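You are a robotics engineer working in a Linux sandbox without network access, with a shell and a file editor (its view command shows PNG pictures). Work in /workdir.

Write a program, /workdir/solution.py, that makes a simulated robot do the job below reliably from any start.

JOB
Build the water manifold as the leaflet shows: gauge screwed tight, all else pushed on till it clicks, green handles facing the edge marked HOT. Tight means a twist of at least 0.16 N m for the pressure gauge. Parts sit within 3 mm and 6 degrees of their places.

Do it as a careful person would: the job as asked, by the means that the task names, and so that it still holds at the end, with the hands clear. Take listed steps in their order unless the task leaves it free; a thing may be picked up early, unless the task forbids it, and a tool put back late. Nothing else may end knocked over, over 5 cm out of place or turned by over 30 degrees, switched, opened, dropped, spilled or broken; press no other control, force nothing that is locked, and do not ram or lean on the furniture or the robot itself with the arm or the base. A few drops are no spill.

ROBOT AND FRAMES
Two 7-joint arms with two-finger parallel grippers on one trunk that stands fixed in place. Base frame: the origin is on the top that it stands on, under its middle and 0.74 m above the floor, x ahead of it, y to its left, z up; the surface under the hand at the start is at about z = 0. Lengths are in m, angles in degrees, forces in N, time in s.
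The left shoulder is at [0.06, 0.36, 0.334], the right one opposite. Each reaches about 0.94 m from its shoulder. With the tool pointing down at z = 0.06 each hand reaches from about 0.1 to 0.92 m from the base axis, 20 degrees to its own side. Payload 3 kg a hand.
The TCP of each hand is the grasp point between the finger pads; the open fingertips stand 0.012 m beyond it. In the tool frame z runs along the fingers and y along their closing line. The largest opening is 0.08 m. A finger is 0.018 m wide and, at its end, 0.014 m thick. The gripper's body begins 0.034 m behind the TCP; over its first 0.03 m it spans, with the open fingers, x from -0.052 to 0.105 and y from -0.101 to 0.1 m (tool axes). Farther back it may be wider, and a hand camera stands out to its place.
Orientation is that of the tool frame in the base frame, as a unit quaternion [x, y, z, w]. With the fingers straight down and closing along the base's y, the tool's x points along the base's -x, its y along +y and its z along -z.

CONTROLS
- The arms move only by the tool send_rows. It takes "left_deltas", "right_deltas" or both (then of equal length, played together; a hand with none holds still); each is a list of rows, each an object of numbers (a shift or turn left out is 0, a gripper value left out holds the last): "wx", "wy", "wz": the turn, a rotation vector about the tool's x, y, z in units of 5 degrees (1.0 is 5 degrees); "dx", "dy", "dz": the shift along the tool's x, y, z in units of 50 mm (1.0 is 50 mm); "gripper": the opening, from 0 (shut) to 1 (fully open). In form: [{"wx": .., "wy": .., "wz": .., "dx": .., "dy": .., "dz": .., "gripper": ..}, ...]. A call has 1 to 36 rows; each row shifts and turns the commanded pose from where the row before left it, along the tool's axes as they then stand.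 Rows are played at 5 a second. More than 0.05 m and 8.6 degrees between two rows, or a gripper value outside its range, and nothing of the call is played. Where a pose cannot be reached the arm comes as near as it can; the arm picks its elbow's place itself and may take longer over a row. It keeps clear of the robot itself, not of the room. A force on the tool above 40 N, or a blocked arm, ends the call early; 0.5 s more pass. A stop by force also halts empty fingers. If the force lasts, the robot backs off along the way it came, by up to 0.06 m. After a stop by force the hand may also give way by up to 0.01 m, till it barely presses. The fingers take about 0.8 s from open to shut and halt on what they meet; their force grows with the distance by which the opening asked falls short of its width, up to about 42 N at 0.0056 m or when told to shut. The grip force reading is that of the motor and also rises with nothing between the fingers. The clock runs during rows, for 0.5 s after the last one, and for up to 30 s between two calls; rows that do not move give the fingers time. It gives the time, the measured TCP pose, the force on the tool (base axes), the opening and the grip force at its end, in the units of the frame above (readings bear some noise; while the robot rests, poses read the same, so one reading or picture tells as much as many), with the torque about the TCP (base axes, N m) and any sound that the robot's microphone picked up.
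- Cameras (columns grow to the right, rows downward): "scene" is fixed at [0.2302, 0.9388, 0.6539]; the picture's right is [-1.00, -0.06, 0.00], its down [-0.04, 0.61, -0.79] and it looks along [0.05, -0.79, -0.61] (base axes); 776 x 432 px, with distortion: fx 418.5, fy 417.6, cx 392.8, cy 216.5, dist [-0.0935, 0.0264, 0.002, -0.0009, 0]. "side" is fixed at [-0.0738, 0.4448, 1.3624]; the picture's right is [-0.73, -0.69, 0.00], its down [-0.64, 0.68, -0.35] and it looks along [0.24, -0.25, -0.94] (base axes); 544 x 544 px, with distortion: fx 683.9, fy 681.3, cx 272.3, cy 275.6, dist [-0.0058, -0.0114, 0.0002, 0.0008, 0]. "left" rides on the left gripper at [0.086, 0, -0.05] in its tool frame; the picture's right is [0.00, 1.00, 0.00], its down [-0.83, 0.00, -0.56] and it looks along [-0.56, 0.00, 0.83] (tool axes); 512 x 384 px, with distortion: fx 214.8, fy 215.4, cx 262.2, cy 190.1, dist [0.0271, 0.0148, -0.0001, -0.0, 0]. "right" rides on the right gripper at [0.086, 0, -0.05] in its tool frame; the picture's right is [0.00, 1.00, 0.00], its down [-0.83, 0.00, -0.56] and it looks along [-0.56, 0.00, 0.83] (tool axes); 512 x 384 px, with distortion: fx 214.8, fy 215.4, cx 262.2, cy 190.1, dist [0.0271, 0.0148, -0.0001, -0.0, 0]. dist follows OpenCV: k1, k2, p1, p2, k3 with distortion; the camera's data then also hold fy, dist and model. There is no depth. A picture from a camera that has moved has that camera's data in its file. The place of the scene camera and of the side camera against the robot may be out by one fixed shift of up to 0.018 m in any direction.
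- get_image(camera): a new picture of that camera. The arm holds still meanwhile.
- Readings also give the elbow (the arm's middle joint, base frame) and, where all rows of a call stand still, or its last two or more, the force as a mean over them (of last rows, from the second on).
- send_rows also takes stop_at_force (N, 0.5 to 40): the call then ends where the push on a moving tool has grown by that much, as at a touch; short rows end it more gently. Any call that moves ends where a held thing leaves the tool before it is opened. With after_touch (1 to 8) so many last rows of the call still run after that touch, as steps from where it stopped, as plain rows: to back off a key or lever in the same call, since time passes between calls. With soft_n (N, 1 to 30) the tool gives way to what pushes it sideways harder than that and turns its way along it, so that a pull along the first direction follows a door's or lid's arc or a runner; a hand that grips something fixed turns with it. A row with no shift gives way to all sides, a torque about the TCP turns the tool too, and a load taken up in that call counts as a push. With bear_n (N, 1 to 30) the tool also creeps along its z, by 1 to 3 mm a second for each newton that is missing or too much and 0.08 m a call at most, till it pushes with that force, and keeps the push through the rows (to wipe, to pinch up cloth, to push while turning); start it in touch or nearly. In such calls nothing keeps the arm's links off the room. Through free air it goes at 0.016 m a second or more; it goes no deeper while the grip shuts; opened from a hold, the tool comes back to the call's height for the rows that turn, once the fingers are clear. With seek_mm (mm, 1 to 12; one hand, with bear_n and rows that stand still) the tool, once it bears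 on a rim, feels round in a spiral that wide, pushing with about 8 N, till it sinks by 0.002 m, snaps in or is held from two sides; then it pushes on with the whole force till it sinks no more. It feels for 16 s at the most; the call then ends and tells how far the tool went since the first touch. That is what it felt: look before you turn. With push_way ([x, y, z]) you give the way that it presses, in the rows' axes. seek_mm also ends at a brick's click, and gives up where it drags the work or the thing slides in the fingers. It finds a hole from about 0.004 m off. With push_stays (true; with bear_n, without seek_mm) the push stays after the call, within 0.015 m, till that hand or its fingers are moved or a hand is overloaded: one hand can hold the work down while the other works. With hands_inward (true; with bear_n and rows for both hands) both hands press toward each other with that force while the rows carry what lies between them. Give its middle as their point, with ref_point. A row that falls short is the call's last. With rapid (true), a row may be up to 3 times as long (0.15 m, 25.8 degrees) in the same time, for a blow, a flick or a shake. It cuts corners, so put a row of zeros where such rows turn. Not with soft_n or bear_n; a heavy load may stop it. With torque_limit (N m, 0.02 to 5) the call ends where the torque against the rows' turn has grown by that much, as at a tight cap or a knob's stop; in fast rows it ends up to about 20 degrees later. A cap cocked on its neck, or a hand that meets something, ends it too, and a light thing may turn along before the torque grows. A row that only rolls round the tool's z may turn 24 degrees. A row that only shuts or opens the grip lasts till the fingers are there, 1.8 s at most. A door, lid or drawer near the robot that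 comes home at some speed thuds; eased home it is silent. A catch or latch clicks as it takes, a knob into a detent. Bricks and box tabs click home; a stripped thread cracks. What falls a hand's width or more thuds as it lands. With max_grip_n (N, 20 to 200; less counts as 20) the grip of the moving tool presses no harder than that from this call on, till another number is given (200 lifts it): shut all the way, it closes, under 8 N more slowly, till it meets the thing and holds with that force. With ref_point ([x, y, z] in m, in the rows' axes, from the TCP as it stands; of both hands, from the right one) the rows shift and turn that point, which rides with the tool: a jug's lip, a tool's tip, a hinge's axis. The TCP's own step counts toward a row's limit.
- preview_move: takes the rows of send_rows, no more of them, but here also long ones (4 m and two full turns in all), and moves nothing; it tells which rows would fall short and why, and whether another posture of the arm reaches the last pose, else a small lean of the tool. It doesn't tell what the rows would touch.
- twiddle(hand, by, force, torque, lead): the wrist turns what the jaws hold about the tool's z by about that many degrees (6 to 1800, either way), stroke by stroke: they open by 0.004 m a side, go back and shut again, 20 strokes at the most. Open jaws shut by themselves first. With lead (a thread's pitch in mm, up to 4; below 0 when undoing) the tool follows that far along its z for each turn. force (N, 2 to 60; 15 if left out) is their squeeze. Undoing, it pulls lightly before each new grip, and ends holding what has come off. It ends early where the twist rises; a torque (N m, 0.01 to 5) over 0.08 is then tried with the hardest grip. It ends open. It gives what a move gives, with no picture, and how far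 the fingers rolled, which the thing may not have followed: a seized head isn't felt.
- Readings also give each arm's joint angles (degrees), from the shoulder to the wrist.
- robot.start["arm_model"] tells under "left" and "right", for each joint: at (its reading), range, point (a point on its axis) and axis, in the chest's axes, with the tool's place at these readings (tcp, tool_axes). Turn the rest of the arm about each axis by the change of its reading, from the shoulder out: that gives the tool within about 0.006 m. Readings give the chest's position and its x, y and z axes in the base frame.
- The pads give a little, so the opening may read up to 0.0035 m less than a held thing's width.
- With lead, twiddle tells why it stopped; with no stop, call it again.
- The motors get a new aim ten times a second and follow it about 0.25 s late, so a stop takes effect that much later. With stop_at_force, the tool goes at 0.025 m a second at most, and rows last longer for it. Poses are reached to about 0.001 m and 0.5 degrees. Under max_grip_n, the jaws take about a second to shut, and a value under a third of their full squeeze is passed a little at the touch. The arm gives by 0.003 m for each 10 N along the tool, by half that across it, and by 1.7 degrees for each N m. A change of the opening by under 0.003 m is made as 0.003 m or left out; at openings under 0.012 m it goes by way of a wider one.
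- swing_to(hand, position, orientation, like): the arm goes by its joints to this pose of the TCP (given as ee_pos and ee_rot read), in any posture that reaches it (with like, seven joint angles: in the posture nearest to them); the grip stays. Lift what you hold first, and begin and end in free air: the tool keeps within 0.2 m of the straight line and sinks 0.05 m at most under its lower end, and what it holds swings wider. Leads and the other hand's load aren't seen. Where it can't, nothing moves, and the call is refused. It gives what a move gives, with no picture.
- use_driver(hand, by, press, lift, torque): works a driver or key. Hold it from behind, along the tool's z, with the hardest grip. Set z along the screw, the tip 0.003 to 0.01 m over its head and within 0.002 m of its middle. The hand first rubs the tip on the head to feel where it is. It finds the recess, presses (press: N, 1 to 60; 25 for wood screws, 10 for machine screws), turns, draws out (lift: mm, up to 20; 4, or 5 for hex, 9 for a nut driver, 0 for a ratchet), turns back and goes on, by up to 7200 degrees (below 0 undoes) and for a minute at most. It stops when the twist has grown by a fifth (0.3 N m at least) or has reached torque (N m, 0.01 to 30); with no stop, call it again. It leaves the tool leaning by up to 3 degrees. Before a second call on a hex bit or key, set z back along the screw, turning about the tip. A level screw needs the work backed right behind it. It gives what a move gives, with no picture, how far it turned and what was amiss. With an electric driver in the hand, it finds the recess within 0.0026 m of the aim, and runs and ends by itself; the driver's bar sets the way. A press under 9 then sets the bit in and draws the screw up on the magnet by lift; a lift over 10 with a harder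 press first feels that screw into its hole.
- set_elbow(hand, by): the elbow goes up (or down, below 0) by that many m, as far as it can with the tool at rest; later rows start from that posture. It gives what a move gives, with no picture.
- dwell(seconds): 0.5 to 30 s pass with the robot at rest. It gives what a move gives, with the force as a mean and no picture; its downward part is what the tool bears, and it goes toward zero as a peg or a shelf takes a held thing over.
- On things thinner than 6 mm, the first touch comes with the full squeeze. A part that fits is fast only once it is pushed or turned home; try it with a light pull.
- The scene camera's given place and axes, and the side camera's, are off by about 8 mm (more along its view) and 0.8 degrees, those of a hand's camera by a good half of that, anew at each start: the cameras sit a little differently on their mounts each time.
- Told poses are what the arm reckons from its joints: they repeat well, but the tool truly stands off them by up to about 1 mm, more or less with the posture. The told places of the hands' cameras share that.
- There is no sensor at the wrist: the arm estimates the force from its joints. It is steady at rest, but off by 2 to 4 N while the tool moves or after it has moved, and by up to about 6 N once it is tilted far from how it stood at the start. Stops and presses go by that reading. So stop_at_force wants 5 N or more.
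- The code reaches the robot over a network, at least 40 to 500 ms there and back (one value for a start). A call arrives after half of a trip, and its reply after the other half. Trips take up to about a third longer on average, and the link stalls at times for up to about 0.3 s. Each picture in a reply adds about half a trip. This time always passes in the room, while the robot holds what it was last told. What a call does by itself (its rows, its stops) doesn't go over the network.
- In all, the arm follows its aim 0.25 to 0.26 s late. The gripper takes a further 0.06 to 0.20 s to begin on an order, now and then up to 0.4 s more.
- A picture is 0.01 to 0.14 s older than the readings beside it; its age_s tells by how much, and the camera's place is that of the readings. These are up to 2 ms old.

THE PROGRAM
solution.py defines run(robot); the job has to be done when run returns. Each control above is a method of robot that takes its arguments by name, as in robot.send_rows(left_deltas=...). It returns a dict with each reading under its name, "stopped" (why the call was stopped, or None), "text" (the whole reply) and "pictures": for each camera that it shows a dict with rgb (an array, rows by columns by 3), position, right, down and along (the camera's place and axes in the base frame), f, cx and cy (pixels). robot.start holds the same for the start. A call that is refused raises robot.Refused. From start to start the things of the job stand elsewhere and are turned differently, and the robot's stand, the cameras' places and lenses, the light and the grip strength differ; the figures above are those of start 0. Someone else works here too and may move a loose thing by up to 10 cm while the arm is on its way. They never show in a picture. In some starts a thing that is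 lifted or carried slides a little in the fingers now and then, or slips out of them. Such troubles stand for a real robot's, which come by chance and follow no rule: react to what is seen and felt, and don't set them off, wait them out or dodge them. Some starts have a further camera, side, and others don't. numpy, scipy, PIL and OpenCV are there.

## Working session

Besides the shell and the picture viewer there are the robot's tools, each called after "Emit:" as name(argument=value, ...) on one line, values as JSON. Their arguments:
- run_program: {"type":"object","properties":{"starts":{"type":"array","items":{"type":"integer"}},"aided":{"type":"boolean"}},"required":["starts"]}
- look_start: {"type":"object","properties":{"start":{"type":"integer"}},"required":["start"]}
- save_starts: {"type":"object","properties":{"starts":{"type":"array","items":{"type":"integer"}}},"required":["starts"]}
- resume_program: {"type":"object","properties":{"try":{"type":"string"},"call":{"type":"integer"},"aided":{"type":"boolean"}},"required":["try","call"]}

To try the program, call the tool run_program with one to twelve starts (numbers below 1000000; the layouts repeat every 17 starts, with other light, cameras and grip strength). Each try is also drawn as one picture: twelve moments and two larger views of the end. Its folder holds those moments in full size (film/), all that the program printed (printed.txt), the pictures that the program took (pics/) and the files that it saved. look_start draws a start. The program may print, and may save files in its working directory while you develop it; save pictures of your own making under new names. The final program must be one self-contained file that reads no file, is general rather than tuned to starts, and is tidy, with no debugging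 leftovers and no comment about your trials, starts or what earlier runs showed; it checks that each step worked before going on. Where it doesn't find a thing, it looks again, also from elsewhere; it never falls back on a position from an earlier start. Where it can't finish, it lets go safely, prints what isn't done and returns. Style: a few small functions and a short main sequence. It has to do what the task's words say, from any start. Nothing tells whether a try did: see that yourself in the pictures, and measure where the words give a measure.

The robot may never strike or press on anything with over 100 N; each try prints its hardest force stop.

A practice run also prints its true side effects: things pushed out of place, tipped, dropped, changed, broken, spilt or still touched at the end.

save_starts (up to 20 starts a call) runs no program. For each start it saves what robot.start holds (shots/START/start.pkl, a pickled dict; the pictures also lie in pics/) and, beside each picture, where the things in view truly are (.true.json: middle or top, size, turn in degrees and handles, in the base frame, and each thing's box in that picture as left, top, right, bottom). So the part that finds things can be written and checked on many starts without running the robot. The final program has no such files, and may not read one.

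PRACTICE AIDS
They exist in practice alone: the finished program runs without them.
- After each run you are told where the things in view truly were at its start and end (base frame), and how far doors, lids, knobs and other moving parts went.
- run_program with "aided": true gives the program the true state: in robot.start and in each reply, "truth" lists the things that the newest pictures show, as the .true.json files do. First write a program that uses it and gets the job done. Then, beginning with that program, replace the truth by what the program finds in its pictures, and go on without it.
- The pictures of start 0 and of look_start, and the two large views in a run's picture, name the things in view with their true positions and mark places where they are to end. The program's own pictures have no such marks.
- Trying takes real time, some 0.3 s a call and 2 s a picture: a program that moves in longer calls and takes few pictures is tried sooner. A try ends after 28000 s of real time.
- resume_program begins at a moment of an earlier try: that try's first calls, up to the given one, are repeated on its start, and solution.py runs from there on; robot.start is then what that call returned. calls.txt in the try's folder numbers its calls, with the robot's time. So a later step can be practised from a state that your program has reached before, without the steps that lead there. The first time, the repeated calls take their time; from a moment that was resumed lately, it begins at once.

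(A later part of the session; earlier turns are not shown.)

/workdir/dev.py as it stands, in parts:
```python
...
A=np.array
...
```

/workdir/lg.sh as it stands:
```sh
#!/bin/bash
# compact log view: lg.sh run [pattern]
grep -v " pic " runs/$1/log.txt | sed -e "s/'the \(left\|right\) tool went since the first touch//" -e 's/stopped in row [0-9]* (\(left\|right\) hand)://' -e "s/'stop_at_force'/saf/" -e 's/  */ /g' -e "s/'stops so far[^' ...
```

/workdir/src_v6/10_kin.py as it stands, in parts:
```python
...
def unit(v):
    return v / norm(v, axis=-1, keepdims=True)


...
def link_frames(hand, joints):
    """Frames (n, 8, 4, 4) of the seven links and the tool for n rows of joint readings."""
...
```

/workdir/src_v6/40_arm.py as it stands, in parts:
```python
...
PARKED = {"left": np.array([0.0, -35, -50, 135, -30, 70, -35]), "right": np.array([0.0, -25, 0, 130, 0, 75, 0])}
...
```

Emit:
run_program(starts=[42,44,46,48,49,51], aided=true)

```text
start 42: the program ran to its end; ended at 1808 s after 915 calls; force stops 1, the hardest at 40 N; side effects: none; picture: runs/028_start42/film.png
truly, at the start (base frame, m): copper hammer arrestor middle [0.235, -0.195, 0.053], turned -98.0 degrees; green-handled valve middle [0.091, 0.036, 0.03], turned -101.0 degrees; red pipe stub middle [0.23, 0.58, 0.05], turned -90.0 degrees; brass end stop middle [0.212, 0.462, 0.015], turned -95.0 degrees; green-handled valve middle [0.136, -0.058, 0.03], turned -55.0 degrees; red pipe stub middle [0.285, 0.53, 0.05], turned -90.0 degrees; green-handled valve middle [0.199, -0.082, 0.03], turned -88.0 degrees; red pipe stub middle [0.34, 0.58, 0.05], turned -90.0 degrees; brass end stop middle [0.267, 0.451, 0.015], turned -90.0 degrees; copper hammer arrestor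 middle [0.3, -0.195, 0.053], turned -98.0 degrees; green-handled valve middle [0.289, -0.123, 0.03], turned -71.0 degrees; blue pipe stub middle [0.23, 0.53, 0.05], turned -90.0 degrees; green-handled valve middle [0.47, -0.07, 0.03], turned -88.0 degrees; blue pipe stub middle [0.285, 0.58, 0.05], turned -90.0 degrees; green-handled valve middle [0.39, -0.116, 0.03], turned -66.0 degrees; blue pipe stub middle [0.34, 0.53, 0.05], turned -90.0 degrees
truly, at the end (base frame, m): copper hammer arrestor middle [0.267, 0.335, 0.113], turned -113.0 degrees; green-handled valve middle [0.261, 0.161, 0.09], turned -90.0 degrees; red pipe stub middle [0.267, 0.103, 0.15], turned -135.0 degrees; brass end stop middle [0.267, 0.219, 0.075], turned 1.0 degrees; green-handled valve middle [0.357, 0.161, 0.09], turned -92.0 degrees; red pipe stub middle [0.268, 0.161, 0.15], turned -120.0 degrees; green-handled valve middle [0.358, 0.219, 0.09], turned -89.0 degrees; red pipe stub middle [0.268, 0.277, 0.15], turned -139.0 degrees; brass end stop middle [0.267, 0.045, 0.075], turned 150.0 degrees; copper hammer arrestor middle [0.363, 0.335, 0.113], turned -99.0 degrees; green-handled valve middle [0.262, 0.277, 0.09], turned -90.0 degrees; blue pipe stub middle [0.363, 0.161, 0.15], turned -135.0 degrees; green-handled valve middle [0.261, 0.103, 0.09], turned -91.0 degrees; blue pipe stub middle [0.364, 0.218, 0.15], turned -150.0 degrees; green-handled valve middle [0.357, 0.277, 0.09], turned -90.0 degrees; blue pipe stub middle [0.364, 0.277, 0.15], turned -150.0 degrees
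Setback: the end stop is not where it was
Setback: the end stop slipped out of the right hand
Setback: the right hand met something
Setback: the right hand met something
Setback: the right hand met something
Not done: nothing

start 44: the program ran to its end; ended at 1655 s after 790 calls; force stops 0; side effects: none; picture: runs/028_start44/film.png
truly, at the start (base frame, m): copper hammer arrestor middle [0.235, -0.195, 0.053], turned -98.0 degrees; green-handled valve middle [0.144, 0.079, 0.03], turned -97.0 degrees; red pipe stub middle [0.23, 0.58, 0.05], turned -90.0 degrees; brass end stop middle [0.16, 0.44, 0.015], turned -115.0 degrees; green-handled valve middle [0.198, -0.117, 0.03], turned -119.0 degrees; red pipe stub middle [0.285, 0.53, 0.05], turned -90.0 degrees; green-handled valve middle [0.425, -0.09, 0.03], turned -112.0 degrees; red pipe stub middle [0.34, 0.58, 0.05], turned -90.0 degrees; brass end stop middle [0.277, 0.476, 0.015], turned -85.0 degrees; copper hammer arrestor middle [0.3, -0.195, 0.053], turned -98.0 degrees; green-handled valve middle [0.263, -0.103, 0.03], turned -126.0 degrees; blue pipe stub middle [0.23, 0.53, 0.05], turned -90.0 degrees; green-handled valve middle [0.349, -0.063, 0.03], turned -103.0 degrees; blue pipe stub middle [0.285, 0.58, 0.05], turned -90.0 degrees; green-handled valve middle [0.346, -0.127, 0.03], turned -72.0 degrees; blue pipe stub middle [0.34, 0.53, 0.05], turned -90.0 degrees
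truly, at the end (base frame, m): copper hammer arrestor middle [0.267, 0.335, 0.113], turned -114.0 degrees; green-handled valve middle [0.262, 0.277, 0.09], turned -93.0 degrees; red pipe stub middle [0.267, 0.103, 0.15], turned -135.0 degrees; brass end stop middle [0.267, 0.045, 0.075], turned 53.0 degrees; green-handled valve middle [0.261, 0.103, 0.09], turned -94.0 degrees; red pipe stub middle [0.268, 0.161, 0.15], turned -119.0 degrees; green-handled valve middle [0.357, 0.277, 0.09], turned -92.0 degrees; red pipe stub middle [0.268, 0.277, 0.15], turned -119.0 degrees; brass end stop middle [0.267, 0.219, 0.075], turned 121.0 degrees; copper hammer arrestor middle [0.363, 0.335, 0.113], turned -101.0 degrees; green-handled valve middle [0.261, 0.161, 0.09], turned -91.0 degrees; blue pipe stub middle [0.363, 0.161, 0.15], turned -135.0 degrees; green-handled valve middle [0.358, 0.219, 0.09], turned -92.0 degrees; blue pipe stub middle [0.364, 0.219, 0.15], turned -150.0 degrees; green-handled valve middle [0.357, 0.161, 0.09], turned -91.0 degrees; blue pipe stub middle [0.363, 0.277, 0.15], turned -150.0 degrees
Setback: the end stop is not where it was
Setback: the hand cannot bring the arrestor where it should go
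Setback: the end stop is not where it was
Setback: the end stop is not where it was
Not done: nothing

start 46: the program ran to its end; ended at 1167 s after 613 calls; force stops 1, the hardest at 40 N; side effects: none; picture: runs/028_start46/film.png
truly, at the start (base frame, m): copper hammer arrestor middle [0.235, -0.195, 0.053], turned -98.0 degrees; green-handled valve middle [0.126, -0.051, 0.03], turned -126.0 degrees; red pipe stub middle [0.23, 0.58, 0.05], turned -90.0 degrees; brass end stop middle [0.211, 0.472, 0.015], turned -86.0 degrees; green-handled valve middle [0.2, -0.096, 0.03], turned -104.0 degrees; red pipe stub middle [0.285, 0.53, 0.05], turned -90.0 degrees; green-handled valve middle [0.263, -0.067, 0.03], turned -96.0 degrees; red pipe stub middle [0.34, 0.58, 0.05], turned -90.0 degrees; brass end stop middle [0.281, 0.437, 0.015], turned -62.0 degrees; copper hammer arrestor middle [0.3, -0.195, 0.053], turned -98.0 degrees; green-handled valve middle [0.263, -0.123, 0.03], turned -119.0 degrees; blue pipe stub middle [0.23, 0.53, 0.05], turned -90.0 degrees; green-handled valve middle [0.455, -0.075, 0.03], turned -122.0 degrees; blue pipe stub middle [0.285, 0.58, 0.05], turned -90.0 degrees; green-handled valve middle [0.351, -0.092, 0.03], turned -83.0 degrees; blue pipe stub middle [0.34, 0.53, 0.05], turned -90.0 degrees
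truly, at the end (base frame, m): copper hammer arrestor middle [0.267, 0.335, 0.113], turned -113.0 degrees; green-handled valve middle [0.358, 0.219, 0.09], turned -91.0 degrees; red pipe stub middle [0.269, 0.102, 0.15], turned -135.0 degrees; brass end stop middle [0.267, 0.219, 0.075], turned -173.0 degrees; green-handled valve middle [0.262, 0.103, 0.09], turned -91.0 degrees; red pipe stub middle [0.268, 0.16, 0.15], turned -120.0 degrees; green-handled valve middle [0.262, 0.277, 0.09], turned -89.0 degrees; red pipe stub middle [0.268, 0.276, 0.15], turned -110.0 degrees; brass end stop middle [0.267, 0.045, 0.075], turned 162.0 degrees; copper hammer arrestor middle [0.363, 0.335, 0.113], turned -98.0 degrees; green-handled valve middle [0.262, 0.161, 0.09], turned -90.0 degrees; blue pipe stub middle [0.363, 0.16, 0.15], turned -135.0 degrees; green-handled valve middle [0.357, 0.161, 0.09], turned -90.0 degrees; blue pipe stub middle [0.365, 0.218, 0.15], turned -151.0 degrees; green-handled valve middle [0.358, 0.277, 0.09], turned -91.0 degrees; blue pipe stub middle [0.364, 0.277, 0.15], turned -151.0 degrees
Setback: the left arm was stopped on its way
Not done: nothing

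start 48: the program ran to its end; ended at 2312 s after 1032 calls; force stops 0; side effects: none; picture: runs/028_start48/film.png
truly, at the start (base frame, m): copper hammer arrestor middle [0.235, -0.195, 0.053], turned -98.0 degrees; green-handled valve middle [0.126, -0.035, 0.03], turned -72.0 degrees; red pipe stub middle [0.23, 0.58, 0.05], turned -90.0 degrees; brass end stop middle [0.146, 0.455, 0.015], turned -58.0 degrees; green-handled valve middle [0.191, -0.073, 0.03], turned -99.0 degrees; red pipe stub middle [0.285, 0.53, 0.05], turned -90.0 degrees; green-handled valve middle [0.291, -0.062, 0.03], turned -83.0 degrees; red pipe stub middle [0.34, 0.58, 0.05], turned -90.0 degrees; brass end stop middle [0.265, 0.451, 0.015], turned -77.0 degrees; copper hammer arrestor middle [0.3, -0.195, 0.053], turned -98.0 degrees; green-handled valve middle [0.282, -0.125, 0.03], turned -105.0 degrees; blue pipe stub middle [0.23, 0.53, 0.05], turned -90.0 degrees; green-handled valve middle [0.429, -0.086, 0.03], turned -122.0 degrees; blue pipe stub middle [0.285, 0.58, 0.05], turned -90.0 degrees; green-handled valve middle [0.45, -0.028, 0.03], turned -63.0 degrees; blue pipe stub middle [0.34, 0.53, 0.05], turned -90.0 degrees
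truly, at the end (base frame, m): copper hammer arrestor middle [0.267, 0.335, 0.113], turned -113.0 degrees; green-handled valve middle [0.262, 0.161, 0.09], turned -89.0 degrees; red pipe stub middle [0.269, 0.103, 0.15], turned -135.0 degrees; brass end stop middle [0.267, 0.045, 0.075], turned 56.0 degrees; green-handled valve middle [0.358, 0.219, 0.09], turned -91.0 degrees; red pipe stub middle [0.268, 0.161, 0.15], turned -120.0 degrees; green-handled valve middle [0.261, 0.277, 0.09], turned -92.0 degrees; red pipe stub middle [0.267, 0.277, 0.15], turned -120.0 degrees; brass end stop middle [0.267, 0.219, 0.075], turned -106.0 degrees; copper hammer arrestor middle [0.363, 0.335, 0.113], turned -59.0 degrees; green-handled valve middle [0.262, 0.103, 0.09], turned -87.0 degrees; blue pipe stub middle [0.364, 0.161, 0.15], turned -136.0 degrees; green-handled valve middle [0.358, 0.277, 0.09], turned -93.0 degrees; blue pipe stub middle [0.365, 0.219, 0.15], turned -150.0 degrees; green-handled valve middle [0.358, 0.161, 0.09], turned -92.0 degrees; blue pipe stub middle [0.365, 0.277, 0.15], turned -150.0 degrees
Setback: the right camera's pictures do not fit the board
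Setback: the right camera's pictures do not fit the board
Setback: the arrestor is not where it was
Setback: the end stop is not where it was
Setback: one end stop is nowhere to be seen
Setback: the arrestor does not go into its rack
Setback: the hand cannot bring the valve where it should go
Not done: nothing

start 49: the program ran to its end; ended at 2130 s after 1014 calls; force stops 1, the hardest at 40 N; side effects: none; picture: runs/028_start49/film.png
truly, at the start (base frame, m): copper hammer arrestor middle [0.235, -0.195, 0.053], turned -98.0 degrees; green-handled valve middle [0.164, 0.002, 0.03], turned -85.0 degrees; red pipe stub middle [0.23, 0.58, 0.05], turned -90.0 degrees; brass end stop middle [0.17, 0.349, 0.015], turned -100.0 degrees; green-handled valve middle [0.223, -0.103, 0.03], turned -98.0 degrees; red pipe stub middle [0.285, 0.53, 0.05], turned -90.0 degrees; green-handled valve middle [0.265, -0.049, 0.03], turned -78.0 degrees; red pipe stub middle [0.34, 0.58, 0.05], turned -90.0 degrees; brass end stop middle [0.416, 0.477, 0.015], turned -66.0 degrees; copper hammer arrestor middle [0.3, -0.195, 0.053], turned -98.0 degrees; green-handled valve middle [0.172, -0.052, 0.03], turned -79.0 degrees; blue pipe stub middle [0.23, 0.53, 0.05], turned -90.0 degrees; green-handled valve middle [0.326, -0.072, 0.03], turned -95.0 degrees; blue pipe stub middle [0.285, 0.58, 0.05], turned -90.0 degrees; green-handled valve middle [0.369, -0.122, 0.03], turned -102.0 degrees; blue pipe stub middle [0.34, 0.53, 0.05], turned -90.0 degrees
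truly, at the end (base frame, m): copper hammer arrestor middle [0.363, 0.335, 0.113], turned -166.0 degrees; green-handled valve middle [0.262, 0.277, 0.09], turned -88.0 degrees; red pipe stub middle [0.268, 0.103, 0.15], turned -135.0 degrees; brass end stop middle [0.267, 0.045, 0.075], turned 133.0 degrees; green-handled valve middle [0.261, 0.103, 0.09], turned -89.0 degrees; red pipe stub middle [0.268, 0.161, 0.15], turned -120.0 degrees; green-handled valve middle [0.358, 0.161, 0.09], turned -90.0 degrees; red pipe stub middle [0.268, 0.277, 0.15], turned -119.0 degrees; brass end stop middle [0.363, 0.103, 0.075], turned -36.0 degrees; copper hammer arrestor middle [0.267, 0.335, 0.113], turned -154.0 degrees; green-handled valve middle [0.262, 0.161, 0.09], turned -91.0 degrees; blue pipe stub middle [0.365, 0.161, 0.15], turned -136.0 degrees; green-handled valve middle [0.358, 0.219, 0.09], turned -92.0 degrees; blue pipe stub middle [0.365, 0.219, 0.15], turned -151.0 degrees; green-handled valve middle [0.358, 0.277, 0.091], turned -91.0 degrees; blue pipe stub middle [0.366, 0.276, 0.151], turned -151.0 degrees
Setback: the hand cannot bring the arrestor where it should go
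Setback: the arrestor is not where it was
Setback: the hand cannot bring the arrestor where it should go
Setback: the hand cannot bring the arrestor where it should go
Setback: the right hand met something
Setback: the arrestor is not where it was
Setback: the end stop slipped out of the left hand
Setback: the hand cannot bring the red stub where it should go
Not done: nothing

start 51: the program ran to its end; ended at 1116 s after 622 calls; force stops 0; side effects: none; picture: runs/028_start51/film.png
truly, at the start (base frame, m): copper hammer arrestor middle [0.235, -0.195, 0.053], turned -98.0 degrees; green-handled valve middle [0.144, -0.061, 0.03], turned -78.0 degrees; red pipe stub middle [0.23, 0.58, 0.05], turned -90.0 degrees; brass end stop middle [0.167, 0.455, 0.015], turned -112.0 degrees; green-handled valve middle [0.167, -0.128, 0.03], turned -65.0 degrees; red pipe stub middle [0.285, 0.53, 0.05], turned -90.0 degrees; green-handled valve middle [0.234, -0.092, 0.03], turned -103.0 degrees; red pipe stub middle [0.34, 0.58, 0.05], turned -90.0 degrees; brass end stop middle [0.266, 0.434, 0.015], turned -106.0 degrees; copper hammer arrestor middle [0.3, -0.195, 0.053], turned -98.0 degrees; green-handled valve middle [0.294, -0.106, 0.03], turned -69.0 degrees; blue pipe stub middle [0.23, 0.53, 0.05], turned -90.0 degrees; green-handled valve middle [0.302, -0.047, 0.03], turned -84.0 degrees; blue pipe stub middle [0.285, 0.58, 0.05], turned -90.0 degrees; green-handled valve middle [0.368, -0.067, 0.03], turned -73.0 degrees; blue pipe stub middle [0.34, 0.53, 0.05], turned -90.0 degrees
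truly, at the end (base frame, m): copper hammer arrestor middle [0.267, 0.335, 0.113], turned -113.0 degrees; green-handled valve middle [0.358, 0.219, 0.09], turned -92.0 degrees; red pipe stub middle [0.268, 0.102, 0.15], turned -135.0 degrees; brass end stop middle [0.267, 0.219, 0.075], turned 10.0 degrees; green-handled valve middle [0.261, 0.103, 0.09], turned -91.0 degrees; red pipe stub middle [0.268, 0.161, 0.15], turned -120.0 degrees; green-handled valve middle [0.358, 0.161, 0.09], turned -90.0 degrees; red pipe stub middle [0.268, 0.277, 0.15], turned -120.0 degrees; brass end stop middle [0.267, 0.045, 0.075], turned 134.0 degrees; copper hammer arrestor middle [0.363, 0.335, 0.113], turned -99.0 degrees; green-handled valve middle [0.261, 0.277, 0.09], turned -92.0 degrees; blue pipe stub middle [0.364, 0.161, 0.15], turned -135.0 degrees; green-handled valve middle [0.262, 0.161, 0.09], turned -89.0 degrees; blue pipe stub middle [0.364, 0.219, 0.15], turned -150.0 degrees; green-handled valve middle [0.358, 0.277, 0.09], turned -91.0 degrees; blue pipe stub middle [0.364, 0.277, 0.15], turned -150.0 degrees
Not done: nothing
```

```bash
cd /workdir; for s in 42 46; do echo == $s; ./lg.sh 028_start$s 'SLID|TROUBLE|stick|correct|pushed False|REF|followed|put down|cpu|fit|40 N|force' 170; done
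```

```text
== 42
## fit left gauge on cold port 6
## fit right end stop on cold port 5
## fit left end stop on hot port 6
## correct right end stop on hot port 6
## stick left red stub
## followed [0.24 0.455 0. ] 0.324 | est [236.8 458. 0. ] 90.0 true end stop [242. 452. 15.] -100.0 0
## put down [0.339 0.581 0. ] 0.046
## followed [0.339 0.581 0. ] 0.371 | est [340.3 580.7 0. ] 90.0 true ipe stub [341. 580. 50.] -100.0 0
## fit left end stop on hot port 3
201 swing_to REFUSED it found no way there; nothing moved
## REF left [-33.0, -7.0, 16.0, 144.0, -126.0, -17.0, -161.0] [-34.0, -11.0, 27.0, 149.0, -97.0, -6.0, -138.0]
## load end stop SLID TRUE [-6.3 1.9 -1.7] tilt 0
## pushed False [0.771 0.029 0.2 ]
## correct right end stop on hot port 3
## TROUBLE the end stop is not where it was 
## stick right arrestor
## followed [0.145 0.217 0. ] 0.572 | est [147.1 215.7 0. ] 90.0 true end stop [148. 214. 15.] -2.0 0
## put down [ 0.3 -0.194 0. ] 0.029
## followed [ 0.3 -0.194 0. ] 0.47 | est [ 298.2 -195.1 0. ] 90.0 true arrestor [ 300. -196. 53.] -99.0 0
300 send r {saf: 12} t703 [147.3 216.6 45.1] F [ 1. -0.8 0.5] w 0.0 31.6 [' the force on the tool passed its limit at 40 N (the readings are from after the stop)']
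## TROUBLE the end stop slipped out of the right hand 
## fit right end stop on hot port 3
## load end stop SLID TRUE [ 0.6 -0.2 0.1] tilt 0
## fit right valve on cold port 2
## fit left valve on cold port 3
## fit left valve on cold port 4
## load valve SLID TRUE [ -0.7 0.4 -12.7] -5 tilt 6
## correct left valve on cold port 4
## fit right valve on hot port 2
## fit right valve on hot port 4
## stick left red stub
## followed [ 0.501 -0.083 0. ] 0.339 | est [489.6 -79.1 0. ] 8.0 true ed valve [484. -81. 30.] -80.0 0
## put down [0.339 0.581 0. ] 0.059
## followed [0.339 0.581 0. ] 0.312 | est [339.1 581.1 0. ] 90.0 true ipe stub [341. 581. 50.] -110.0 0
## TROUBLE the right hand met something 
## TROUBLE the right hand met something 
## TROUBLE the right hand met something 
## fit left valve on hot port 5
## correct left valve on hot port 5
## fit left arrestor on cold port 1
## fit right arrestor on hot port 1
## fit left blue stub on cold port 2
## fit left blue stub on cold port 3
## fit left blue stub on cold port 4
## fit left red stub on hot port 2
## fit left red stub on hot port 4
## fit left red stub on hot port 5
## pushed False [ 1.414 0.912 18.899]
cpu 546
== 46
## fit left gauge on cold port 6
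## fit left end stop on cold port 5
## fit left end stop on hot port 6
## stick left red stub
## followed [0.239 0.457 0. ] 0.412 | est [241. 456. 0.] 90.0 true end stop [240. 457. 15.] -83.0 0
## put down [0.341 0.58 0. ] 0.046
## followed [0.341 0.58 0. ] 0.374 | est [342.2 579.8 0. ] 90.0 true ipe stub [341. 580. 50.] -80.0 0
## fit left end stop on hot port 3
180 swing_to REFUSED it found no way there; nothing moved
## REF left [-12.0, -24.0, 3.0, 162.0, -124.0, -16.0, -132.0] [-13.0, -25.0, 14.0, 164.0, -90.0, -3.0, -110.0]
## correct right end stop on hot port 3
## fit right valve on cold port 2
## fit right valve on cold port 4
267 swin l t613 [339. 154.6 124.1] F [-1.1 -1.4 0.3] w 0.0423 0.0 ['stopped (left hand): the force on the tool passed its limit at 40 N (the readings are from after the s
## TROUBLE the left arm was stopped on its way 
## fit left valve on cold port 3
## fit left valve on hot port 5
## fit right valve on hot port 2
## fit right valve on hot port 4
## fit left arrestor on cold port 1
## fit right arrestor on hot port 1
## fit left blue stub on cold port 2
## fit left blue stub on cold port 3
## fit left blue stub on cold port 4
## pushed False [ 1.401 0.128 19.3 ]
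## fit left red stub on hot port 2
## fit left red stub on hot port 4
## fit left red stub on hot port 5
cpu 191
```

```bash
cd /workdir && ./lg.sh 028_start42 . 190 | awk '/stick left red stub/{c++} c==1' | sed -n '1,125p'
```

```text
## stick left red stub
148 send l g0.40 t397 [290.7 734.7 365.5] F [-0.2 0.4 0.5] w 0.032 0.0 
## hover red stub 0.359 [0.339 0.581 0. ] | est [338.6 580.2 0. ] 90.0 true ipe stub [340. 580. 50.] -90.0 0
152 send l t403 [338.4 580.3 140.1] F [-0.2 -0.1 -0.7] w 0.032 0.1 
153 send l {saf: 12} t406 [338.7 580. 85.3] F [-0.5 -0.4 0.7] w 0.032 0.0 
154 send l g0.00 t407 [338.7 580. 85.3] F [-0.5 -0.6 0.8] w 0.0151 40.7 
155 send l {saf: 12} t410 [338.5 579.6 140.1] F [-2. 0. -1.7] w 0.0151 41.1 
## TREE 6
## shift red stub 1.0 0.0 0.346 0.339
## load red stub TRUE [ 0.5 0.7 -0.1] tilt 3
166 send l {saf: 12} t424 [189.5 471.9 89.5] F [0. 0.3 0.7] w 0.0151 41.3 
167 send l {saf: 12} t427 [224. 462.3 89.4] F [-0.8 -0.7 -1.5] w 0.0151 40.8 
168 send l t428 [220.2 463.3 89.4] F [ 0.7 0.1 -0.5] w 0.0151 41.2 
169 send l {saf: 24} t431 [220. 464.1 140. ] F [ 0.8 0.3 -0.7] w 0.0151 40.5 
## followed [0.24 0.455 0. ] 0.324 | est [236.8 458. 0. ] 90.0 true end stop [242. 452. 15.] -100.0 0
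## shift red stub 0.5 0.0 0.366 0.365
## load red stub TRUE [ 1.1 0.1 -0. ] tilt 0
## put down [0.339 0.581 0. ] 0.046
181 send l {saf: 12} t448 [339.1 580.6 114.8] F [ 0.2 -0.2 1.2] w 0.0151 41.3 
182 send l {saf: 6} t452 [340.5 580.6 85.1] F [-0.9 0. 2.2] w 0.0151 41.1 [' FORCE']
183 send l g0.40 t453 [340.4 580.6 85. ] F [-0.5 -0.3 0.6] w 0.032 0.0 
184 send l {saf: 24} t456 [339.7 580.8 155.2] F [-1.1 1.1 -0.7] w 0.032 0.0 
## followed [0.339 0.581 0. ] 0.371 | est [340.3 580.7 0. ] 90.0 true ipe stub [341. 580. 50.] -100.0 0
186 send l g0.52 t458 [339.7 580.8 155. ] F [-1.1 1.1 -0.7] w 0.0421 0.1 
## TREE 6
## hover end stop 0.253 [0.237 0.458 0. ] | est [244. 459.1 0. ] 90.0 true end stop [242. 452. 15.] -100.0 0
193 send l t469 [243.9 458.5 89.9] F [ 0.2 0.9 -0.9] w 0.0421 0.0 
194 send l {saf: 12} t472 [243.9 458.4 20.4] F [0.7 1.1 1. ] w 0.0421 0.0 
195 send l g0.00 t474 [243.7 458.3 20. ] F [0.4 1.2 0.8] w 0.026 41.2 
196 send l {saf: 12} t477 [243.9 458.6 90.4] F [ 0.5 1.4 -1.9] w 0.026 41.1 
## fit left end stop on hot port 3
## TREE 10
## OFF left [ -41. -3. 14. 140. -152. -29. -187.] [ 16. 0. -15. -1. -3. 0. 3.]
201 swing_to REFUSED it found no way there; nothing moved
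## REF left [-33.0, -7.0, 16.0, 144.0, -126.0, -17.0, -161.0] [-34.0, -11.0, 27.0, 149.0, -97.0, -6.0, -138.0]
## shift end stop 19.0 0.0 0.264 0.114
## load end stop SLID TRUE [-6.3 1.9 -1.7] tilt 0
## shift end stop -0.5 -0.0 0.276 0.273
## load end stop TRUE [-7.2 1.9 17.1] tilt 0
212 send l {saf: 12} t496 [265.5 219.5 122.2] F [-1.2 0.4 1. ] w 0.0257 41.6 
213 send l t498 [265.8 220. 116.5] F [ 0.2 0.4 -0.3] w 0.0257 40.1 
214 send l t499 [265.7 219.8 110.9] F [-0.8 1. 1. ] w 0.0257 40.6 
215 send l t500 [265.4 219.8 104. ] F [ 0.1 -0.2 2. ] w 0.0257 41.5 
216 send l t502 [266.4 219.8 101. ] F [-5.2 3.5 19.5] w 0.0257 41.6 
217 send l t503 [266.2 220. 99.3] F [-6. 7.8 30.3] w 0.026 40.9 
218 send l t504 [266.2 219.9 99.2] F [-6.8 8.9 34.9] w 0.0257 40.6 
## pushed False [0.771 0.029 0.2 ]
219 send l t505 [265.9 220. 101.6] F [-0.4 2.4 -0.1] w 0.0257 41.4 
220 send l g0.52 t506 [266.9 219. 102.4] F [-0.4 1.8 0.7] w 0.0419 0.1 
221 send l {saf: 24} t508 [266.5 219.3 151.1] F [-0.7 0.2 -1.2] w 0.0419 0.0 
## correct right end stop on hot port 3
222 send r g0.52 t511 [ 482. -359.9 428.6] F [ 1.5 -1.3 1.2] w 0.0424 0.0 
## hover end stop 0.003 [0.266 0.22 0.06 ] | est [267.4 221. 60. ] 270.0
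## TROUBLE the end stop is not where it was 
## TREE 0
## TREE 1
## frames end stop 39070
## rough end stop 0.449 [0.153 0.246 0.013] 0.0
## TREE 20
## TREE 29
## TREE 33
## frames end stop 2665
## found end stop 0.446 mid [152.5 245.5 13. ] axis [0. 0. 1.] x [1. 0. 0.]
## found end stop 0.305 mid [149.7 247.9 14. ] axis [ 0.88 -0.48 -0.04] x [-0.03 0.02 -1. ]
## found end stop 0.263 mid [154.2 246.8 14.1] axis [-0.75 -0.66 0.09] x [-0.07 -0.06 -1. ]
## found end stop 0.263 mid [152.1 244. 9.5] axis [0.51 0.85 0.13] x [ 0.06 0.11 -0.99]
## odd []
## stick right arrestor
252 send r g0.47 t622 [124.2 165. 137.2] F [ 1.5 -1.5 0.7] w 0.0382 0.1 
## TREE 11
## hover arrestor 0.467 [ 0.3 -0.194 0. ] | est [ 298.8 -194.2 0. ] 90.0 true arrestor [ 300. -195. 53.] -98.0 0
257 send r t630 [ 298.9 -193.4 142. ] F [ 1.2 -1.7 1.2] w 0.0382 0.1 
258 send r {saf: 12} t633 [ 298.8 -194.4 87.3] F [1.2 0.5 1.9] w 0.0382 0.0 
259 send r g0.00 t634 [ 298.8 -194.5 87.3] F [1.2 0.5 1.8] w 0.0213 40.3 
260 send r {saf: 12} t637 [ 298.7 -195. 141.7] F [1.6 0.1 0.7] w 0.0213 41.9 
## TREE 3
## shift arrestor 1.0 0.0 0.352 0.342
## shift arrestor 0.0 -0.5 0.336 0.335
## load arrestor TRUE [ 1.5 -1.5 -0.7] tilt 15
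272 send r {saf: 12} t652 [181.5 270.4 91.3] F [-0.3 -0.7 0.9] w 0.0213 41.1 
273 send r {saf: 12} t655 [173. 235.9 91.2] F [ 1. -0.9 -0.2] w 0.0213 41.3 
274 send r t656 [174. 240.3 91.3] F [-0.3 -0.6 0.1] w 0.0213 40.5 
275 send r {saf: 24} t659 [173.9 240.3 141.5] F [ 0.5 -0.1 0.2] w 0.0213 41.2 
## followed [0.145 0.217 0. ] 0.572 | est [147.1 215.7 0. ] 90.0 true end stop [148. 214. 15.] -2.0 0
## TREE 3
## shift arrestor -0.5 -0.0 0.492 0.476
## shift arrestor 0.0 0.0 0.491 0.491
## load arrestor TRUE [1.7 0.1 0.5] tilt 0
## put down [ 0.3 -0.194 0. ] 0.029
287 send r {saf: 12} t673 [ 299.5 -193.7 117.5] F [ 1.4 -0.9 -0.4] w 0.0213 41.3 
288 send r {saf: 6} t675 [ 300.6 -194. 103.2] F [-0.9 -0.4 2.3] w 0.0213 40.9 [' FORCE']
289 send r {'bear_n': 8, 'seek_mm': 4} t682 [ 297.3 -195.3 87.4] F [-0.7 -2.1 1.8] w 0.0213 40.8 [: [-0.0029, -0.0013, -0.0158]', ' it sank and bears again, or is held from two sides']
290 send r g0.47 t683 [ 297.3 -195.3 87.3] F [-0.5 -1.8 1. ] w 0.0382 0.0 
291 send r {saf: 24} t686 [ 297.8 -195.1 157.2] F [-0.7 -0.5 -0.5] w 0.0382 0.1 
## followed [ 0.3 -0.194 0. ] 0.47 | est [ 298.2 -195.1 0. ] 90.0 true arrestor [ 300. -196. 53.] -99.0 0
293 send r g0.52 t689 [ 297.8 -195. 157. ] F [-0.6 -0.5 -0.4] w 0.0424 0.0 
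## TREE 16
## hover end stop 0.398 [0.147 0.216 0. ] | est [147.8 215.8 0. ] 90.0 true end stop [148. 214. 15.] -2.0 0
297 send r t696 [147.5 215.6 90.2] F [-0.7 0.6 0.8] w 0.0424 0.0 
298 send r {saf: 12} t699 [147.2 216.1 19.2] F [ 1.2 -1.5 0.9] w 0.0424 0.0 
299 send r g0.00 t701 [147.4 216. 19.9] F [ 1.4 -0.3 -0.1] w 0.026 41.1 
300 send r {saf: 12} t703 [147.3 216.6 45.1] F [ 1. -0.8 0.5] w 0.0 31.6 [' the force on the tool passed its limit at 40 N (the readings are from after the stop)']
## TROUBLE the end stop slipped out of the right hand 
## TREE 51
## TREE 6
## frames end stop 11477
## rough end stop 0.451 [0.149 0.217 0.013] 0.0
## TREE 8
## TREE 33
## TREE 72
## frames end stop 665
## found end stop 0.162 mid [109.8 163.7 12.3] axis [ 0.85 -0.52 -0.03] x [-0.03 0.02 -1. ]
## found end stop 0.149 mid [198.3 272.1 34.5] axis [0.89 0.01 0.46] x [ 0.46 0. -0.89]
## found end stop 0.147 mid [115.6 166. 13. ] axis [0. 0. 1.] x [1. 0. 0.]
## found end stop 0.138 mid [117.4 160.8 10.5] axis [-0.99 0.1 0.11] x [-0.11 0. -0.99]
## odd []
## rough end stop 0.285 [0.149 0.221 0.015] 84.989
## rough end stop 0.284 [0.149 0.221 0.015] 84.973
## rough end stop 0.243 [0.146 0.217 0.014] 85.144
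## rough end stop 0.234 [0.151 0.218 0.014] 81.029
## rough end stop 0.231 [0.15 0.215 0.014] 83.918
## TREE 61
## frames end stop 42186
## rough end stop 0.201 [ 0.3 -0.167 0.035] 77.708
## frames end stop 7057
```

```bash
cd /workdir && grep -n -B22 -A12 "left arm was stopped" runs/028_start46/log.txt | cut -c1-210; sed -n 255,275p runs/028_start46/calls.txt
```

```text
178-244 send r  g0.00 t575 [459.9 -78.7  48.4] F [-1.   0.2  0.6] w 0.0259 33.0 
179-245 send r {'stop_at_force': 12}  t578 [459.7 -78.9 117.8] F [ 1.1  0.4 -0.4] w 0.0259 32.9 
180-## fit right valve on cold port 4
181-252 pic 37 right
182-## shift valve 0.5 0.0 0.452 0.44
183-## load valve  TRUE [-1.6 -0.4 -0.3] -2 tilt 1
184-253 send r {'stop_at_force': 12}  t588 [362.9 161.5 131.2] F [-0.7 -0.4 -0.3] w 0.0259 33.2 
185-254 send r   t589 [363.1 161.3 126.3] F [-0.9  0.1  0.5] w 0.0259 33.2 
186-255 send r   t591 [363.5 161.1 121.5] F [-0.7  0.2  1.8] w 0.0259 33.3 
187-256 send r   t592 [363.5 161.  117.5] F [-1.1 -0.7  5. ] w 0.0259 33.1 
188-257 send r   t594 [363.5 161.1 113.9] F [-2.5 -2.8 11.2] w 0.0259 32.8 
189-258 send r   t595 [364.3 161.9 112.1] F [-1.1 -5.8 19.1] w 0.0259 32.9 
190-259 send r   t596 [364.3 161.6 108.3] F [-1.3 -4.3 20.3] w 0.0259 33.0 ['heard: snap']
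191-## pushed True [ 1.216  0.578 -0.099]
192-260 send r   t598 [364.2 161.5 108.3] F [ 1.6  2.2 -5.8] w 0.0259 32.8 
193-261 send r  g0.52 t599 [364.3 161.6 108.4] F [0.1 0.2 0.8] w 0.0416 0.0 
194-262 send r {'stop_at_force': 24}  t602 [363.8 161.  160.1] F [-0.9  0.7  0.1] w 0.0416 0.1 
195-264 pic 38 right
196-## handle 1.419 | est [364.2 161.1  60. ] 268.6 true ed valve [357. 161.  90.] -92.0 1
197-265 send l  g0.52 t607 [290.4 734.8 365.6] F [ 1.7  0.5 -0.4] w 0.0423 0.1 
198-267 swin l   t613 [339.  154.6 124.1] F [-1.1 -1.4  0.3] w 0.0423 0.0 ['stopped (left hand): the force on the tool passed its limit at 40 N (the readings are from after the stop)']
199-## OFF left [ 64.   9.  15. 142.  -1.  44.   7.] [-25.  -2. -18.   1.   1.  18.  -4.]
200:## TROUBLE the left arm was stopped on its way 
201-268 send l {'stop_at_force': 24}  t616 [339.4 155.1 174.9] F [-2.1  1.3  1.2] w 0.0423 0.1 
202-269 send l  g0.52 t618 [339.4 155.1 174.8] F [-2.   1.3  1.2] w 0.0423 0.1 
203-271 pic 39 left
204-## hover valve 0.466 [ 0.132 -0.054  0.   ] | est [131.9 -55.5   0. ] 234.8 true ed valve [126. -51.  30.] -126.0 0
205-272 send l   t621 [132.  -55.6 118.1] F [2.2 1.  1.4] w 0.0423 0.0 
206-273 send l {'stop_at_force': 12}  t624 [131.4 -55.4  48.1] F [-0.5  1.9  2.6] w 0.0423 0.0 
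207-274 send l  g0.00 t626 [131.3 -55.4  48.2] F [-0.6  1.5  2.9] w 0.0259 33.0 
208-275 send l {'stop_at_force': 12}  t629 [131.3 -55.2 118.1] F [ 0.9  1.2 -0.7] w 0.0259 33.3 
209-## fit left valve on cold port 3
210-284 pic 40 left
211-## shift valve 1.5 0.0 0.439 0.415
212-## load valve  TRUE [-2.   1.   0.3] -1 tilt 0
255 592.0 s send_rows
256 593.6 s send_rows
257 595.1 s send_rows
258 596.5 s send_rows
259 597.5 s send_rows
260 599.4 s send_rows
261 602.1 s send_rows
262 604.0 s swing_to
263 604.2 s get_image
264 607.3 s send_rows
265 610.3 s swing_to
266 612.8 s swing_to
267 615.5 s send_rows
268 617.8 s send_rows
269 619.4 s swing_to
270 619.7 s get_image
271 621.0 s send_rows
272 624.5 s send_rows
273 625.9 s send_rows
274 629.4 s send_rows
275 630.8 s swing_to
```

```bash
cd /workdir && python - <<'E'
from dev import *
a=PARKED['left'];b=A([64,9,15,142,-1,44,7.])
Q=np.linspace(a,b,11);F=link_frames('left',Q)[:,7,:3,3]
d=unit(F[-1]-F[0])
for q,f in zip(Q,F):
  o=f-F[0];print(q.round(),(f*1e3).round(),round(norm(o-(o@d)*d),3))
print(link_frames('left',A([39,7,-3,143,0,62,3.]))[0,7])
E
grep -n "swin " runs/*/log.txt | grep -i "stopped" | cut -c1-200 | tail -20; grep -n "OFF" runs/02[678]*/log.txt | awk -F'[][]' '{n=split($4,v," "); m=0; for(i=1;i<=n;i++){ if(i!=1&&i!=3){x=v[i]<0?-v[i]:v[i]; if(x>m)m=x}}; if(m>5) print $0}' | cut -c1-200
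```

```text
[  0. -35. -50. 135. -30.  70. -35.] [291. 735. 366.] 0.0
[  6. -31. -44. 136. -27.  67. -31.] [375. 669. 366.] 0.097
[ 13. -26. -37. 136. -24.  65. -27.] [443. 585. 359.] 0.181
[ 19. -22. -30. 137. -21.  62. -22.] [489. 487. 343.] 0.246
[ 26. -17. -24. 138. -18.  60. -18.] [510. 381. 320.] 0.287
[ 32. -13. -18. 138. -16.  57. -14.] [504. 274. 291.] 0.303
[ 38.  -9. -11. 139. -13.  54. -10.] [471. 172. 258.] 0.29
[ 45.  -4.  -4. 140. -10.  52.  -6.] [413.  84. 222.] 0.25
[ 51.   0.   2. 141.  -7.  49.  -1.] [334.  14. 186.] 0.185
[ 58.   5.   8. 141.  -4.  47.   3.] [239. -34. 150.] 0.1
[ 64.   9.  15. 142.  -1.  44.   7.] [135. -55. 117.] 0.0
[[-0.718  0.551 -0.425  0.343]
 [ 0.453  0.834  0.316  0.156]
 [ 0.529  0.034 -0.848  0.124]
 [ 0.     0.     0.     1.   ]]
runs/017_start7/log.txt:30:53 swin l   t117 [487.1 -67.4 246.1] F [-0.1  0.8 -1.9] w 0.0 7.8 ['heard: thud', 'stopped (left hand): the held thing left the tool']
runs/020_start3/log.txt:174:332 swin r   t632 [385.3 381.4 139.2] F [-1.2 -0.8  4.6] w 0.0418 0.1 ['heard: snap', 'stopped (right hand): the force on the tool passed its limit at 41 N (the readings ar
runs/022_start14/log.txt:190:284 swin l   t542 [139.9 530.2 163.9] F [0.5 1.7 0.1] w 0.0 24.8 ['heard: thud', 'stopped (left hand): the held thing left the tool']
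runs/022_start7/log.txt:129:198 swin l   t438 [493.7 404.7 222.4] F [ 0.9  1.3 -1.8] w 0.0 26.9 ['heard: thud', 'stopped (left hand): the held thing left the tool']
runs/025_start5/log.txt:167:259 swin l   t631 [182.7 540.7 172.5] F [-2.3  0.3 -0.7] w 0.0 23.6 ['stopped (left hand): the held thing left the tool']
runs/026_start13/log.txt:104:160 swin r   t405 [497.   48.2 271.1] F [-0.9 -1.7  0.5] w 0.0 26.0 ['heard: thud', 'stopped (right hand): the held thing left the tool']
runs/026_start13/log.txt:507:678 swin l   t1238 [329.9 404.3 317.2] F [ 1.2 -2.6 -2.1] w 0.0 26.8 ['heard: thud', 'stopped (left hand): the held thing left the tool']
runs/028_start46/log.txt:198:267 swin l   t613 [339.  154.6 124.1] F [-1.1 -1.4  0.3] w 0.0423 0.0 ['stopped (left hand): the force on the tool passed its limit at 40 N (the readings are from after th
runs/026_start12/log.txt:772:## OFF left [  55.   85. -116.  142.   62.   59.   96.] [  8. -15.  -0.   2. -14. -12.   9.]
runs/026_start16/log.txt:201:## OFF left [ -33.  -10.   -5.  164. -152.   -9.  -27.] [  6.   1.  -0.  -2. -13.  -0.  18.]
runs/026_start16/log.txt:202:## OFF left [ -30.  -11.    5.  161. -152.  -11.  -49.] [  9.   0.  -4.  -1. -13.   0.  17.]
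runs/028_start44/log.txt:280:## OFF left [ 38.  -3.  -4. 140. 153. -16. -40.] [-18.  -0.  16.  -0.   5.   0.  -6.]
runs/028_start44/log.txt:281:## OFF left [ 51.  -2.  -7. 138. 155. -15. -43.] [-24.   0.  23.  -1.   6.   0.  -7.]
runs/028_start44/log.txt:282:## OFF left [ 64.  -1. -10. 136. 156. -15. -46.] [-32.   0.  30.  -1.   6.  -0.  -7.]
runs/028_start44/log.txt:284:## OFF left [ 90.   1. -16. 132. 160. -14. -52.] [-46.  -0.  48.   1.  -6.  -0.   6.]
runs/028_start46/log.txt:199:## OFF left [ 64.   9.  15. 142.  -1.  44.   7.] [-25.  -2. -18.   1.   1.  18.  -4.]
runs/028_start48/log.txt:347:## OFF left [  18.  -93.  -58.  145.  -64.   80. -146.] [ -8.  12.  -1.   1.   9. -11.  -6.]
runs/028_start48/log.txt:402:## OFF right [-56. -57. -28.  64. -55.  48. -30.] [-21.  10. -11.   3.  37. -10. -14.]
runs/028_start49/log.txt:66:## OFF left [  67.   -2.  -41.  155. -107.   -9.   55.] [-13.  -0.  12.   1.   6.  -0.  -6.]
```

```bash
cd /workdir && ./lg.sh 028_start42 . 170 | awk '/slipped out of the right/{c=1} c==1' | grep -v TREE | sed -n '14,45p'; echo ......; ./lg.sh 028_start42 . 170 | awk '/stick left red stub/{c++} c==2' | grep -v TREE | sed -n '1,62p'
```

```text
## rough end stop 0.231 [0.15 0.215 0.014] 83.918
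## frames end stop 42186
## rough end stop 0.201 [ 0.3 -0.167 0.035] 77.708
## frames end stop 7057
## found end stop 0.16 mid [ 290.8 -212.6 7.3] axis [-0.02 0.99 -0.1 ] x [ 0. -0.1 -0.99]
## found end stop 0.138 mid [ 295.4 -149.9 56.3] axis [-0.08 0.87 0.49] x [ 0.08 0.5 -0.86]
## found end stop 0.136 mid [ 313.2 -176.8 8.7] axis [-0.01 -1. 0.02] x [-0. -0.02 -1. ]
## found end stop 0.106 mid [ 281.4 -146.3 55.6] axis [-0.36 -0.85 0.38] x [-0.19 -0.33 -0.93]
## odd []
## rough end stop 0.186 [0.347 0.027 0.08 ] 126.37
## rough end stop 0.174 [ 0.216 -0.189 0.011] 96.207
## rough end stop 0.149 [ 0.297 -0.17 0.035] 29.684
## rough end stop 0.147 [0.332 0.065 0.033] 124.238
## rough end stop 0.143 [0.334 0.093 0.036] 45.18
## frames end stop 3114
## frames end stop 46692
## rough end stop 0.473 [0.108 0.153 0.013] 0.0
## frames end stop 1818
## found end stop 0.439 mid [107.1 152.7 13. ] axis [0. 0. 1.] x [1. 0. 0.]
## found end stop 0.322 mid [105.7 156.2 11.8] axis [ 0.41 -0.91 -0.02] x [-0.01 0.02 -1. ]
## found end stop 0.318 mid [104.9 155.8 12.7] axis [ 0.57 -0.82 -0.01] x [-0. 0.01 -1. ]
## found end stop 0.278 mid [107.3 149.6 9.2] axis [0.78 0.61 0.12] x [ 0.1 0.07 -0.99]
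## odd []
375 send r g0.52 t949 [ 481.2 -360.3 428.1] F [ 0.9 -0.7 -0.2] w 0.0424 0.1 
## hover end stop 0.429 [0.107 0.153 0. ] | est [107.3 152.7 0. ] 90.0 true end stop [108. 152. 15.] 1.0 0
384 send r t967 [107.1 153.1 90.3] F [-1.3 -2.2 0. ] w 0.0424 0.0 
385 send r {saf: 12} t971 [107.2 152.5 19.8] F [ 0.2 -0.7 1. ] w 0.0424 0.0 
386 send r g0.00 t972 [107.3 152.4 19.8] F [ 0.2 -0.9 1.1] w 0.0265 40.8 
387 send r {saf: 12} t975 [107.1 152.8 89.8] F [-0.4 0.4 -0.5] w 0.0265 40.9 
## fit right end stop on hot port 3
## shift end stop 3.0 0.0 0.335 0.28
## load end stop SLID TRUE [ 0.6 -0.2 0.1] tilt 0
......
## stick left red stub
564 send l g0.40 t1270 [290.9 734.5 365.6] F [1.7 0.2 1.5] w 0.0317 0.1 
## hover red stub 0.32 [0.34 0.581 0. ] | est [339.3 580.5 0. ] 90.0 true ipe stub [341. 580. 50.] -100.0 0
568 send l t1276 [339. 580.1 140.4] F [-0.2 0.3 0. ] w 0.0317 0.0 
569 send l {saf: 12} t1279 [339.2 580.4 85.1] F [-1.2 1.8 -0.4] w 0.0317 0.0 
570 send l g0.00 t1280 [339.1 580.2 84.9] F [-1.1 1.8 -0.1] w 0.0151 40.5 
571 send l {saf: 12} t1283 [339.4 580. 140.1] F [-0.3 1.1 -0.8] w 0.0151 40.4 
## OFF left [ 15. -0. -1. 135. -13. 66. -19.] [-12. -0. 12. 0. -0. 0. 0.]
## OFF left [ 22. -1. 2. 134. -15. 67. -22.] [-15. -0. 15. 0. 0. -0. 0.]
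## OFF left [ 28. 1. 5. 132. -17. 66. -27.] [-16. 0. 16. 0. -0. 0. 0.]
## shift red stub -2.0 -0.0 0.397 0.335
## load red stub TRUE [-0.7 -2. -0.3] tilt 0
587 send l {saf: 12} t1306 [442.6 -49.6 88.4] F [0.9 1.5 0.8] w 0.0151 41.2 
588 send l {saf: 12} t1309 [472.4 -67.7 88.7] F [-1.4 2.2 -0.6] w 0.0151 41.4 
589 send l t1310 [468.7 -65.4 88.8] F [ 1.1 2.7 -0.3] w 0.0151 41.3 
590 send l {saf: 24} t1312 [468.8 -65.9 139. ] F [ 0. 0.7 -1.5] w 0.0151 40.8 
## followed [ 0.501 -0.083 0. ] 0.339 | est [489.6 -79.1 0. ] 8.0 true ed valve [484. -81. 30.] -80.0 0
## shift red stub -1.5 -0.0 0.343 0.275
## load red stub TRUE [2.1 0.3 0.4] tilt 0
## put down [0.339 0.581 0. ] 0.059
610 send l {saf: 12} t1336 [338.5 580.7 115. ] F [0.9 0.2 1.4] w 0.0151 40.6 
611 send l {saf: 6} t1340 [339.1 581. 85. ] F [ 0.6 -0.6 1.4] w 0.0151 40.6 [' FORCE']
612 send l g0.40 t1341 [339. 581. 84.9] F [ 0.1 -0.3 0.8] w 0.032 0.1 
613 send l {saf: 24} t1345 [338.9 580.6 154.9] F [-0.4 1.1 -0.9] w 0.032 0.2 
## followed [0.339 0.581 0. ] 0.312 | est [339.1 581.1 0. ] 90.0 true ipe stub [341. 581. 50.] -110.0 0
615 send r g0.52 t1347 [ 482.1 -360.3 428.5] F [ 1. -0.6 -0.5] w 0.0419 0.0 
## hover valve 0.311 [ 0.49 -0.079 0. ] | est [488.8 -78.4 0. ] 7.4 true ed valve [484. -81. 30.] -80.0 0
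620 send r t1355 [488.6 -78.8 117.5] F [ 0.8 -2.4 -0.2] w 0.0419 0.1 
621 send r {saf: 12} t1358 [488. -78.5 61.2] F [-0.7 -1. 2.6] w 0.0421 0.1 [' FORCE']
## TROUBLE the right hand met something 
622 send r {saf: 24} t1361 [488.4 -79. 110.1] F [ 0.9 -0.4 -0.6] w 0.0419 0.0 
623 send r g0.52 t1363 [488.5 -78.9 110.1] F [ 1. -0.3 -0.6] w 0.0419 0.1 
## hover valve 0.395 [ 0.489 -0.078 0. ] | est [489.9 -78.2 0. ] 3.8 true ed valve [484. -81. 30.] -80.0 0
628 send r t1372 [490.3 -79.2 117.9] F [ 0.5 -1.1 1.9] w 0.0419 0.0 
629 send r {saf: 12} t1376 [490.1 -78.5 61.1] F [ 0.8 -1.5 1.4] w 0.0421 0.0 [' FORCE']
## TROUBLE the right hand met something 
630 send r {saf: 24} t1378 [489.2 -78.8 110.2] F [ 2.1 -1.4 -0.5] w 0.0419 0.1 
631 send r g0.52 t1380 [489.3 -78.8 110.1] F [ 2. -1.5 -0.4] w 0.0419 0.2 
## hover valve 0.301 [ 0.49 -0.078 0. ] | est [489.1 -78. 0. ] 4.7 true ed valve [484. -81. 30.] -80.0 0
637 send r t1389 [489.1 -78.1 117.5] F [ 0.8 -0.1 0.9] w 0.0419 0.0 
638 send r {saf: 12} t1392 [488.3 -77.9 61.2] F [ 0.7 -0.2 2. ] w 0.0421 0.5 [' FORCE']
## TROUBLE the right hand met something 
639 send r {saf: 24} t1395 [488.8 -78.7 111. ] F [ 0.3 -0.8 0.3] w 0.0419 0.1 
640 send l g0.52 t1397 [290.4 735.4 365.4] F [ 0.6 0.9 -0.2] w 0.0421 0.1 
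## hover valve 0.319 [ 0.489 -0.078 0. ] | est [489.4 -79.4 -0. ] 6.5 true ed valve [484. -81. 30.] -80.0 0
647 send l t1409 [489.2 -79. 118.2] F [ 0.9 1.5 -0.4] w 0.0421 0.1 
648 send l {saf: 12} t1413 [488.9 -79.4 48. ] F [1. 2.4 1.3] w 0.0421 0.0 
649 send l g0.00 t1414 [489. -79.5 48.2] F [1.2 2.6 1.1] w 0.026 41.1 
650 send l {saf: 12} t1418 [489.1 -79. 118.4] F [ 1.4 2.6 -1.9] w 0.0257 41.2 
## fit left valve on hot port 5
## shift valve 0.5 0.0 0.366 0.355
## load valve TRUE [3.3 5. 0.3] -75 tilt 1
660 send l {saf: 12} t1433 [265.8 103.8 131.5] F [ 2.5 2.2 -0.7] w 0.0257 41.1 
661 send l t1434 [266.2 104. 126. ] F [ 2.5 1.9 -0.3] w 0.0257 41.1 
662 send l t1436 [266.2 104.3 121.2] F [0.8 2. 2.9] w 0.0257 41.0 
663 send l t1437 [266.1 104.2 117.7] F [2. 1.8 3.9] w 0.0257 40.7 
664 send l t1438 [266.1 104.4 113.3] F [ 3. 2.8 14.3] w 0.0257 41.3 
665 send l t1440 [266.2 103.7 108.9] F [ 7.1 1.3 19.5] w 0.0257 40.8 ['heard: snap']
## pushed True [ 0.24 -0.106 0.7 ]
666 send l t1440 [266.2 103.6 109.2] F [ 5.4 2.3 -15.8] w 0.0257 40.9 
667 send l g0.52 t1442 [266.2 103.6 109.2] F [ 1.5 2.5 -0.2] w 0.0416 0.1 
668 send l {saf: 24} t1444 [265.7 103.5 161.1] F [ 1.7 1.8 -0.9] w 0.0416 0.0 
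```

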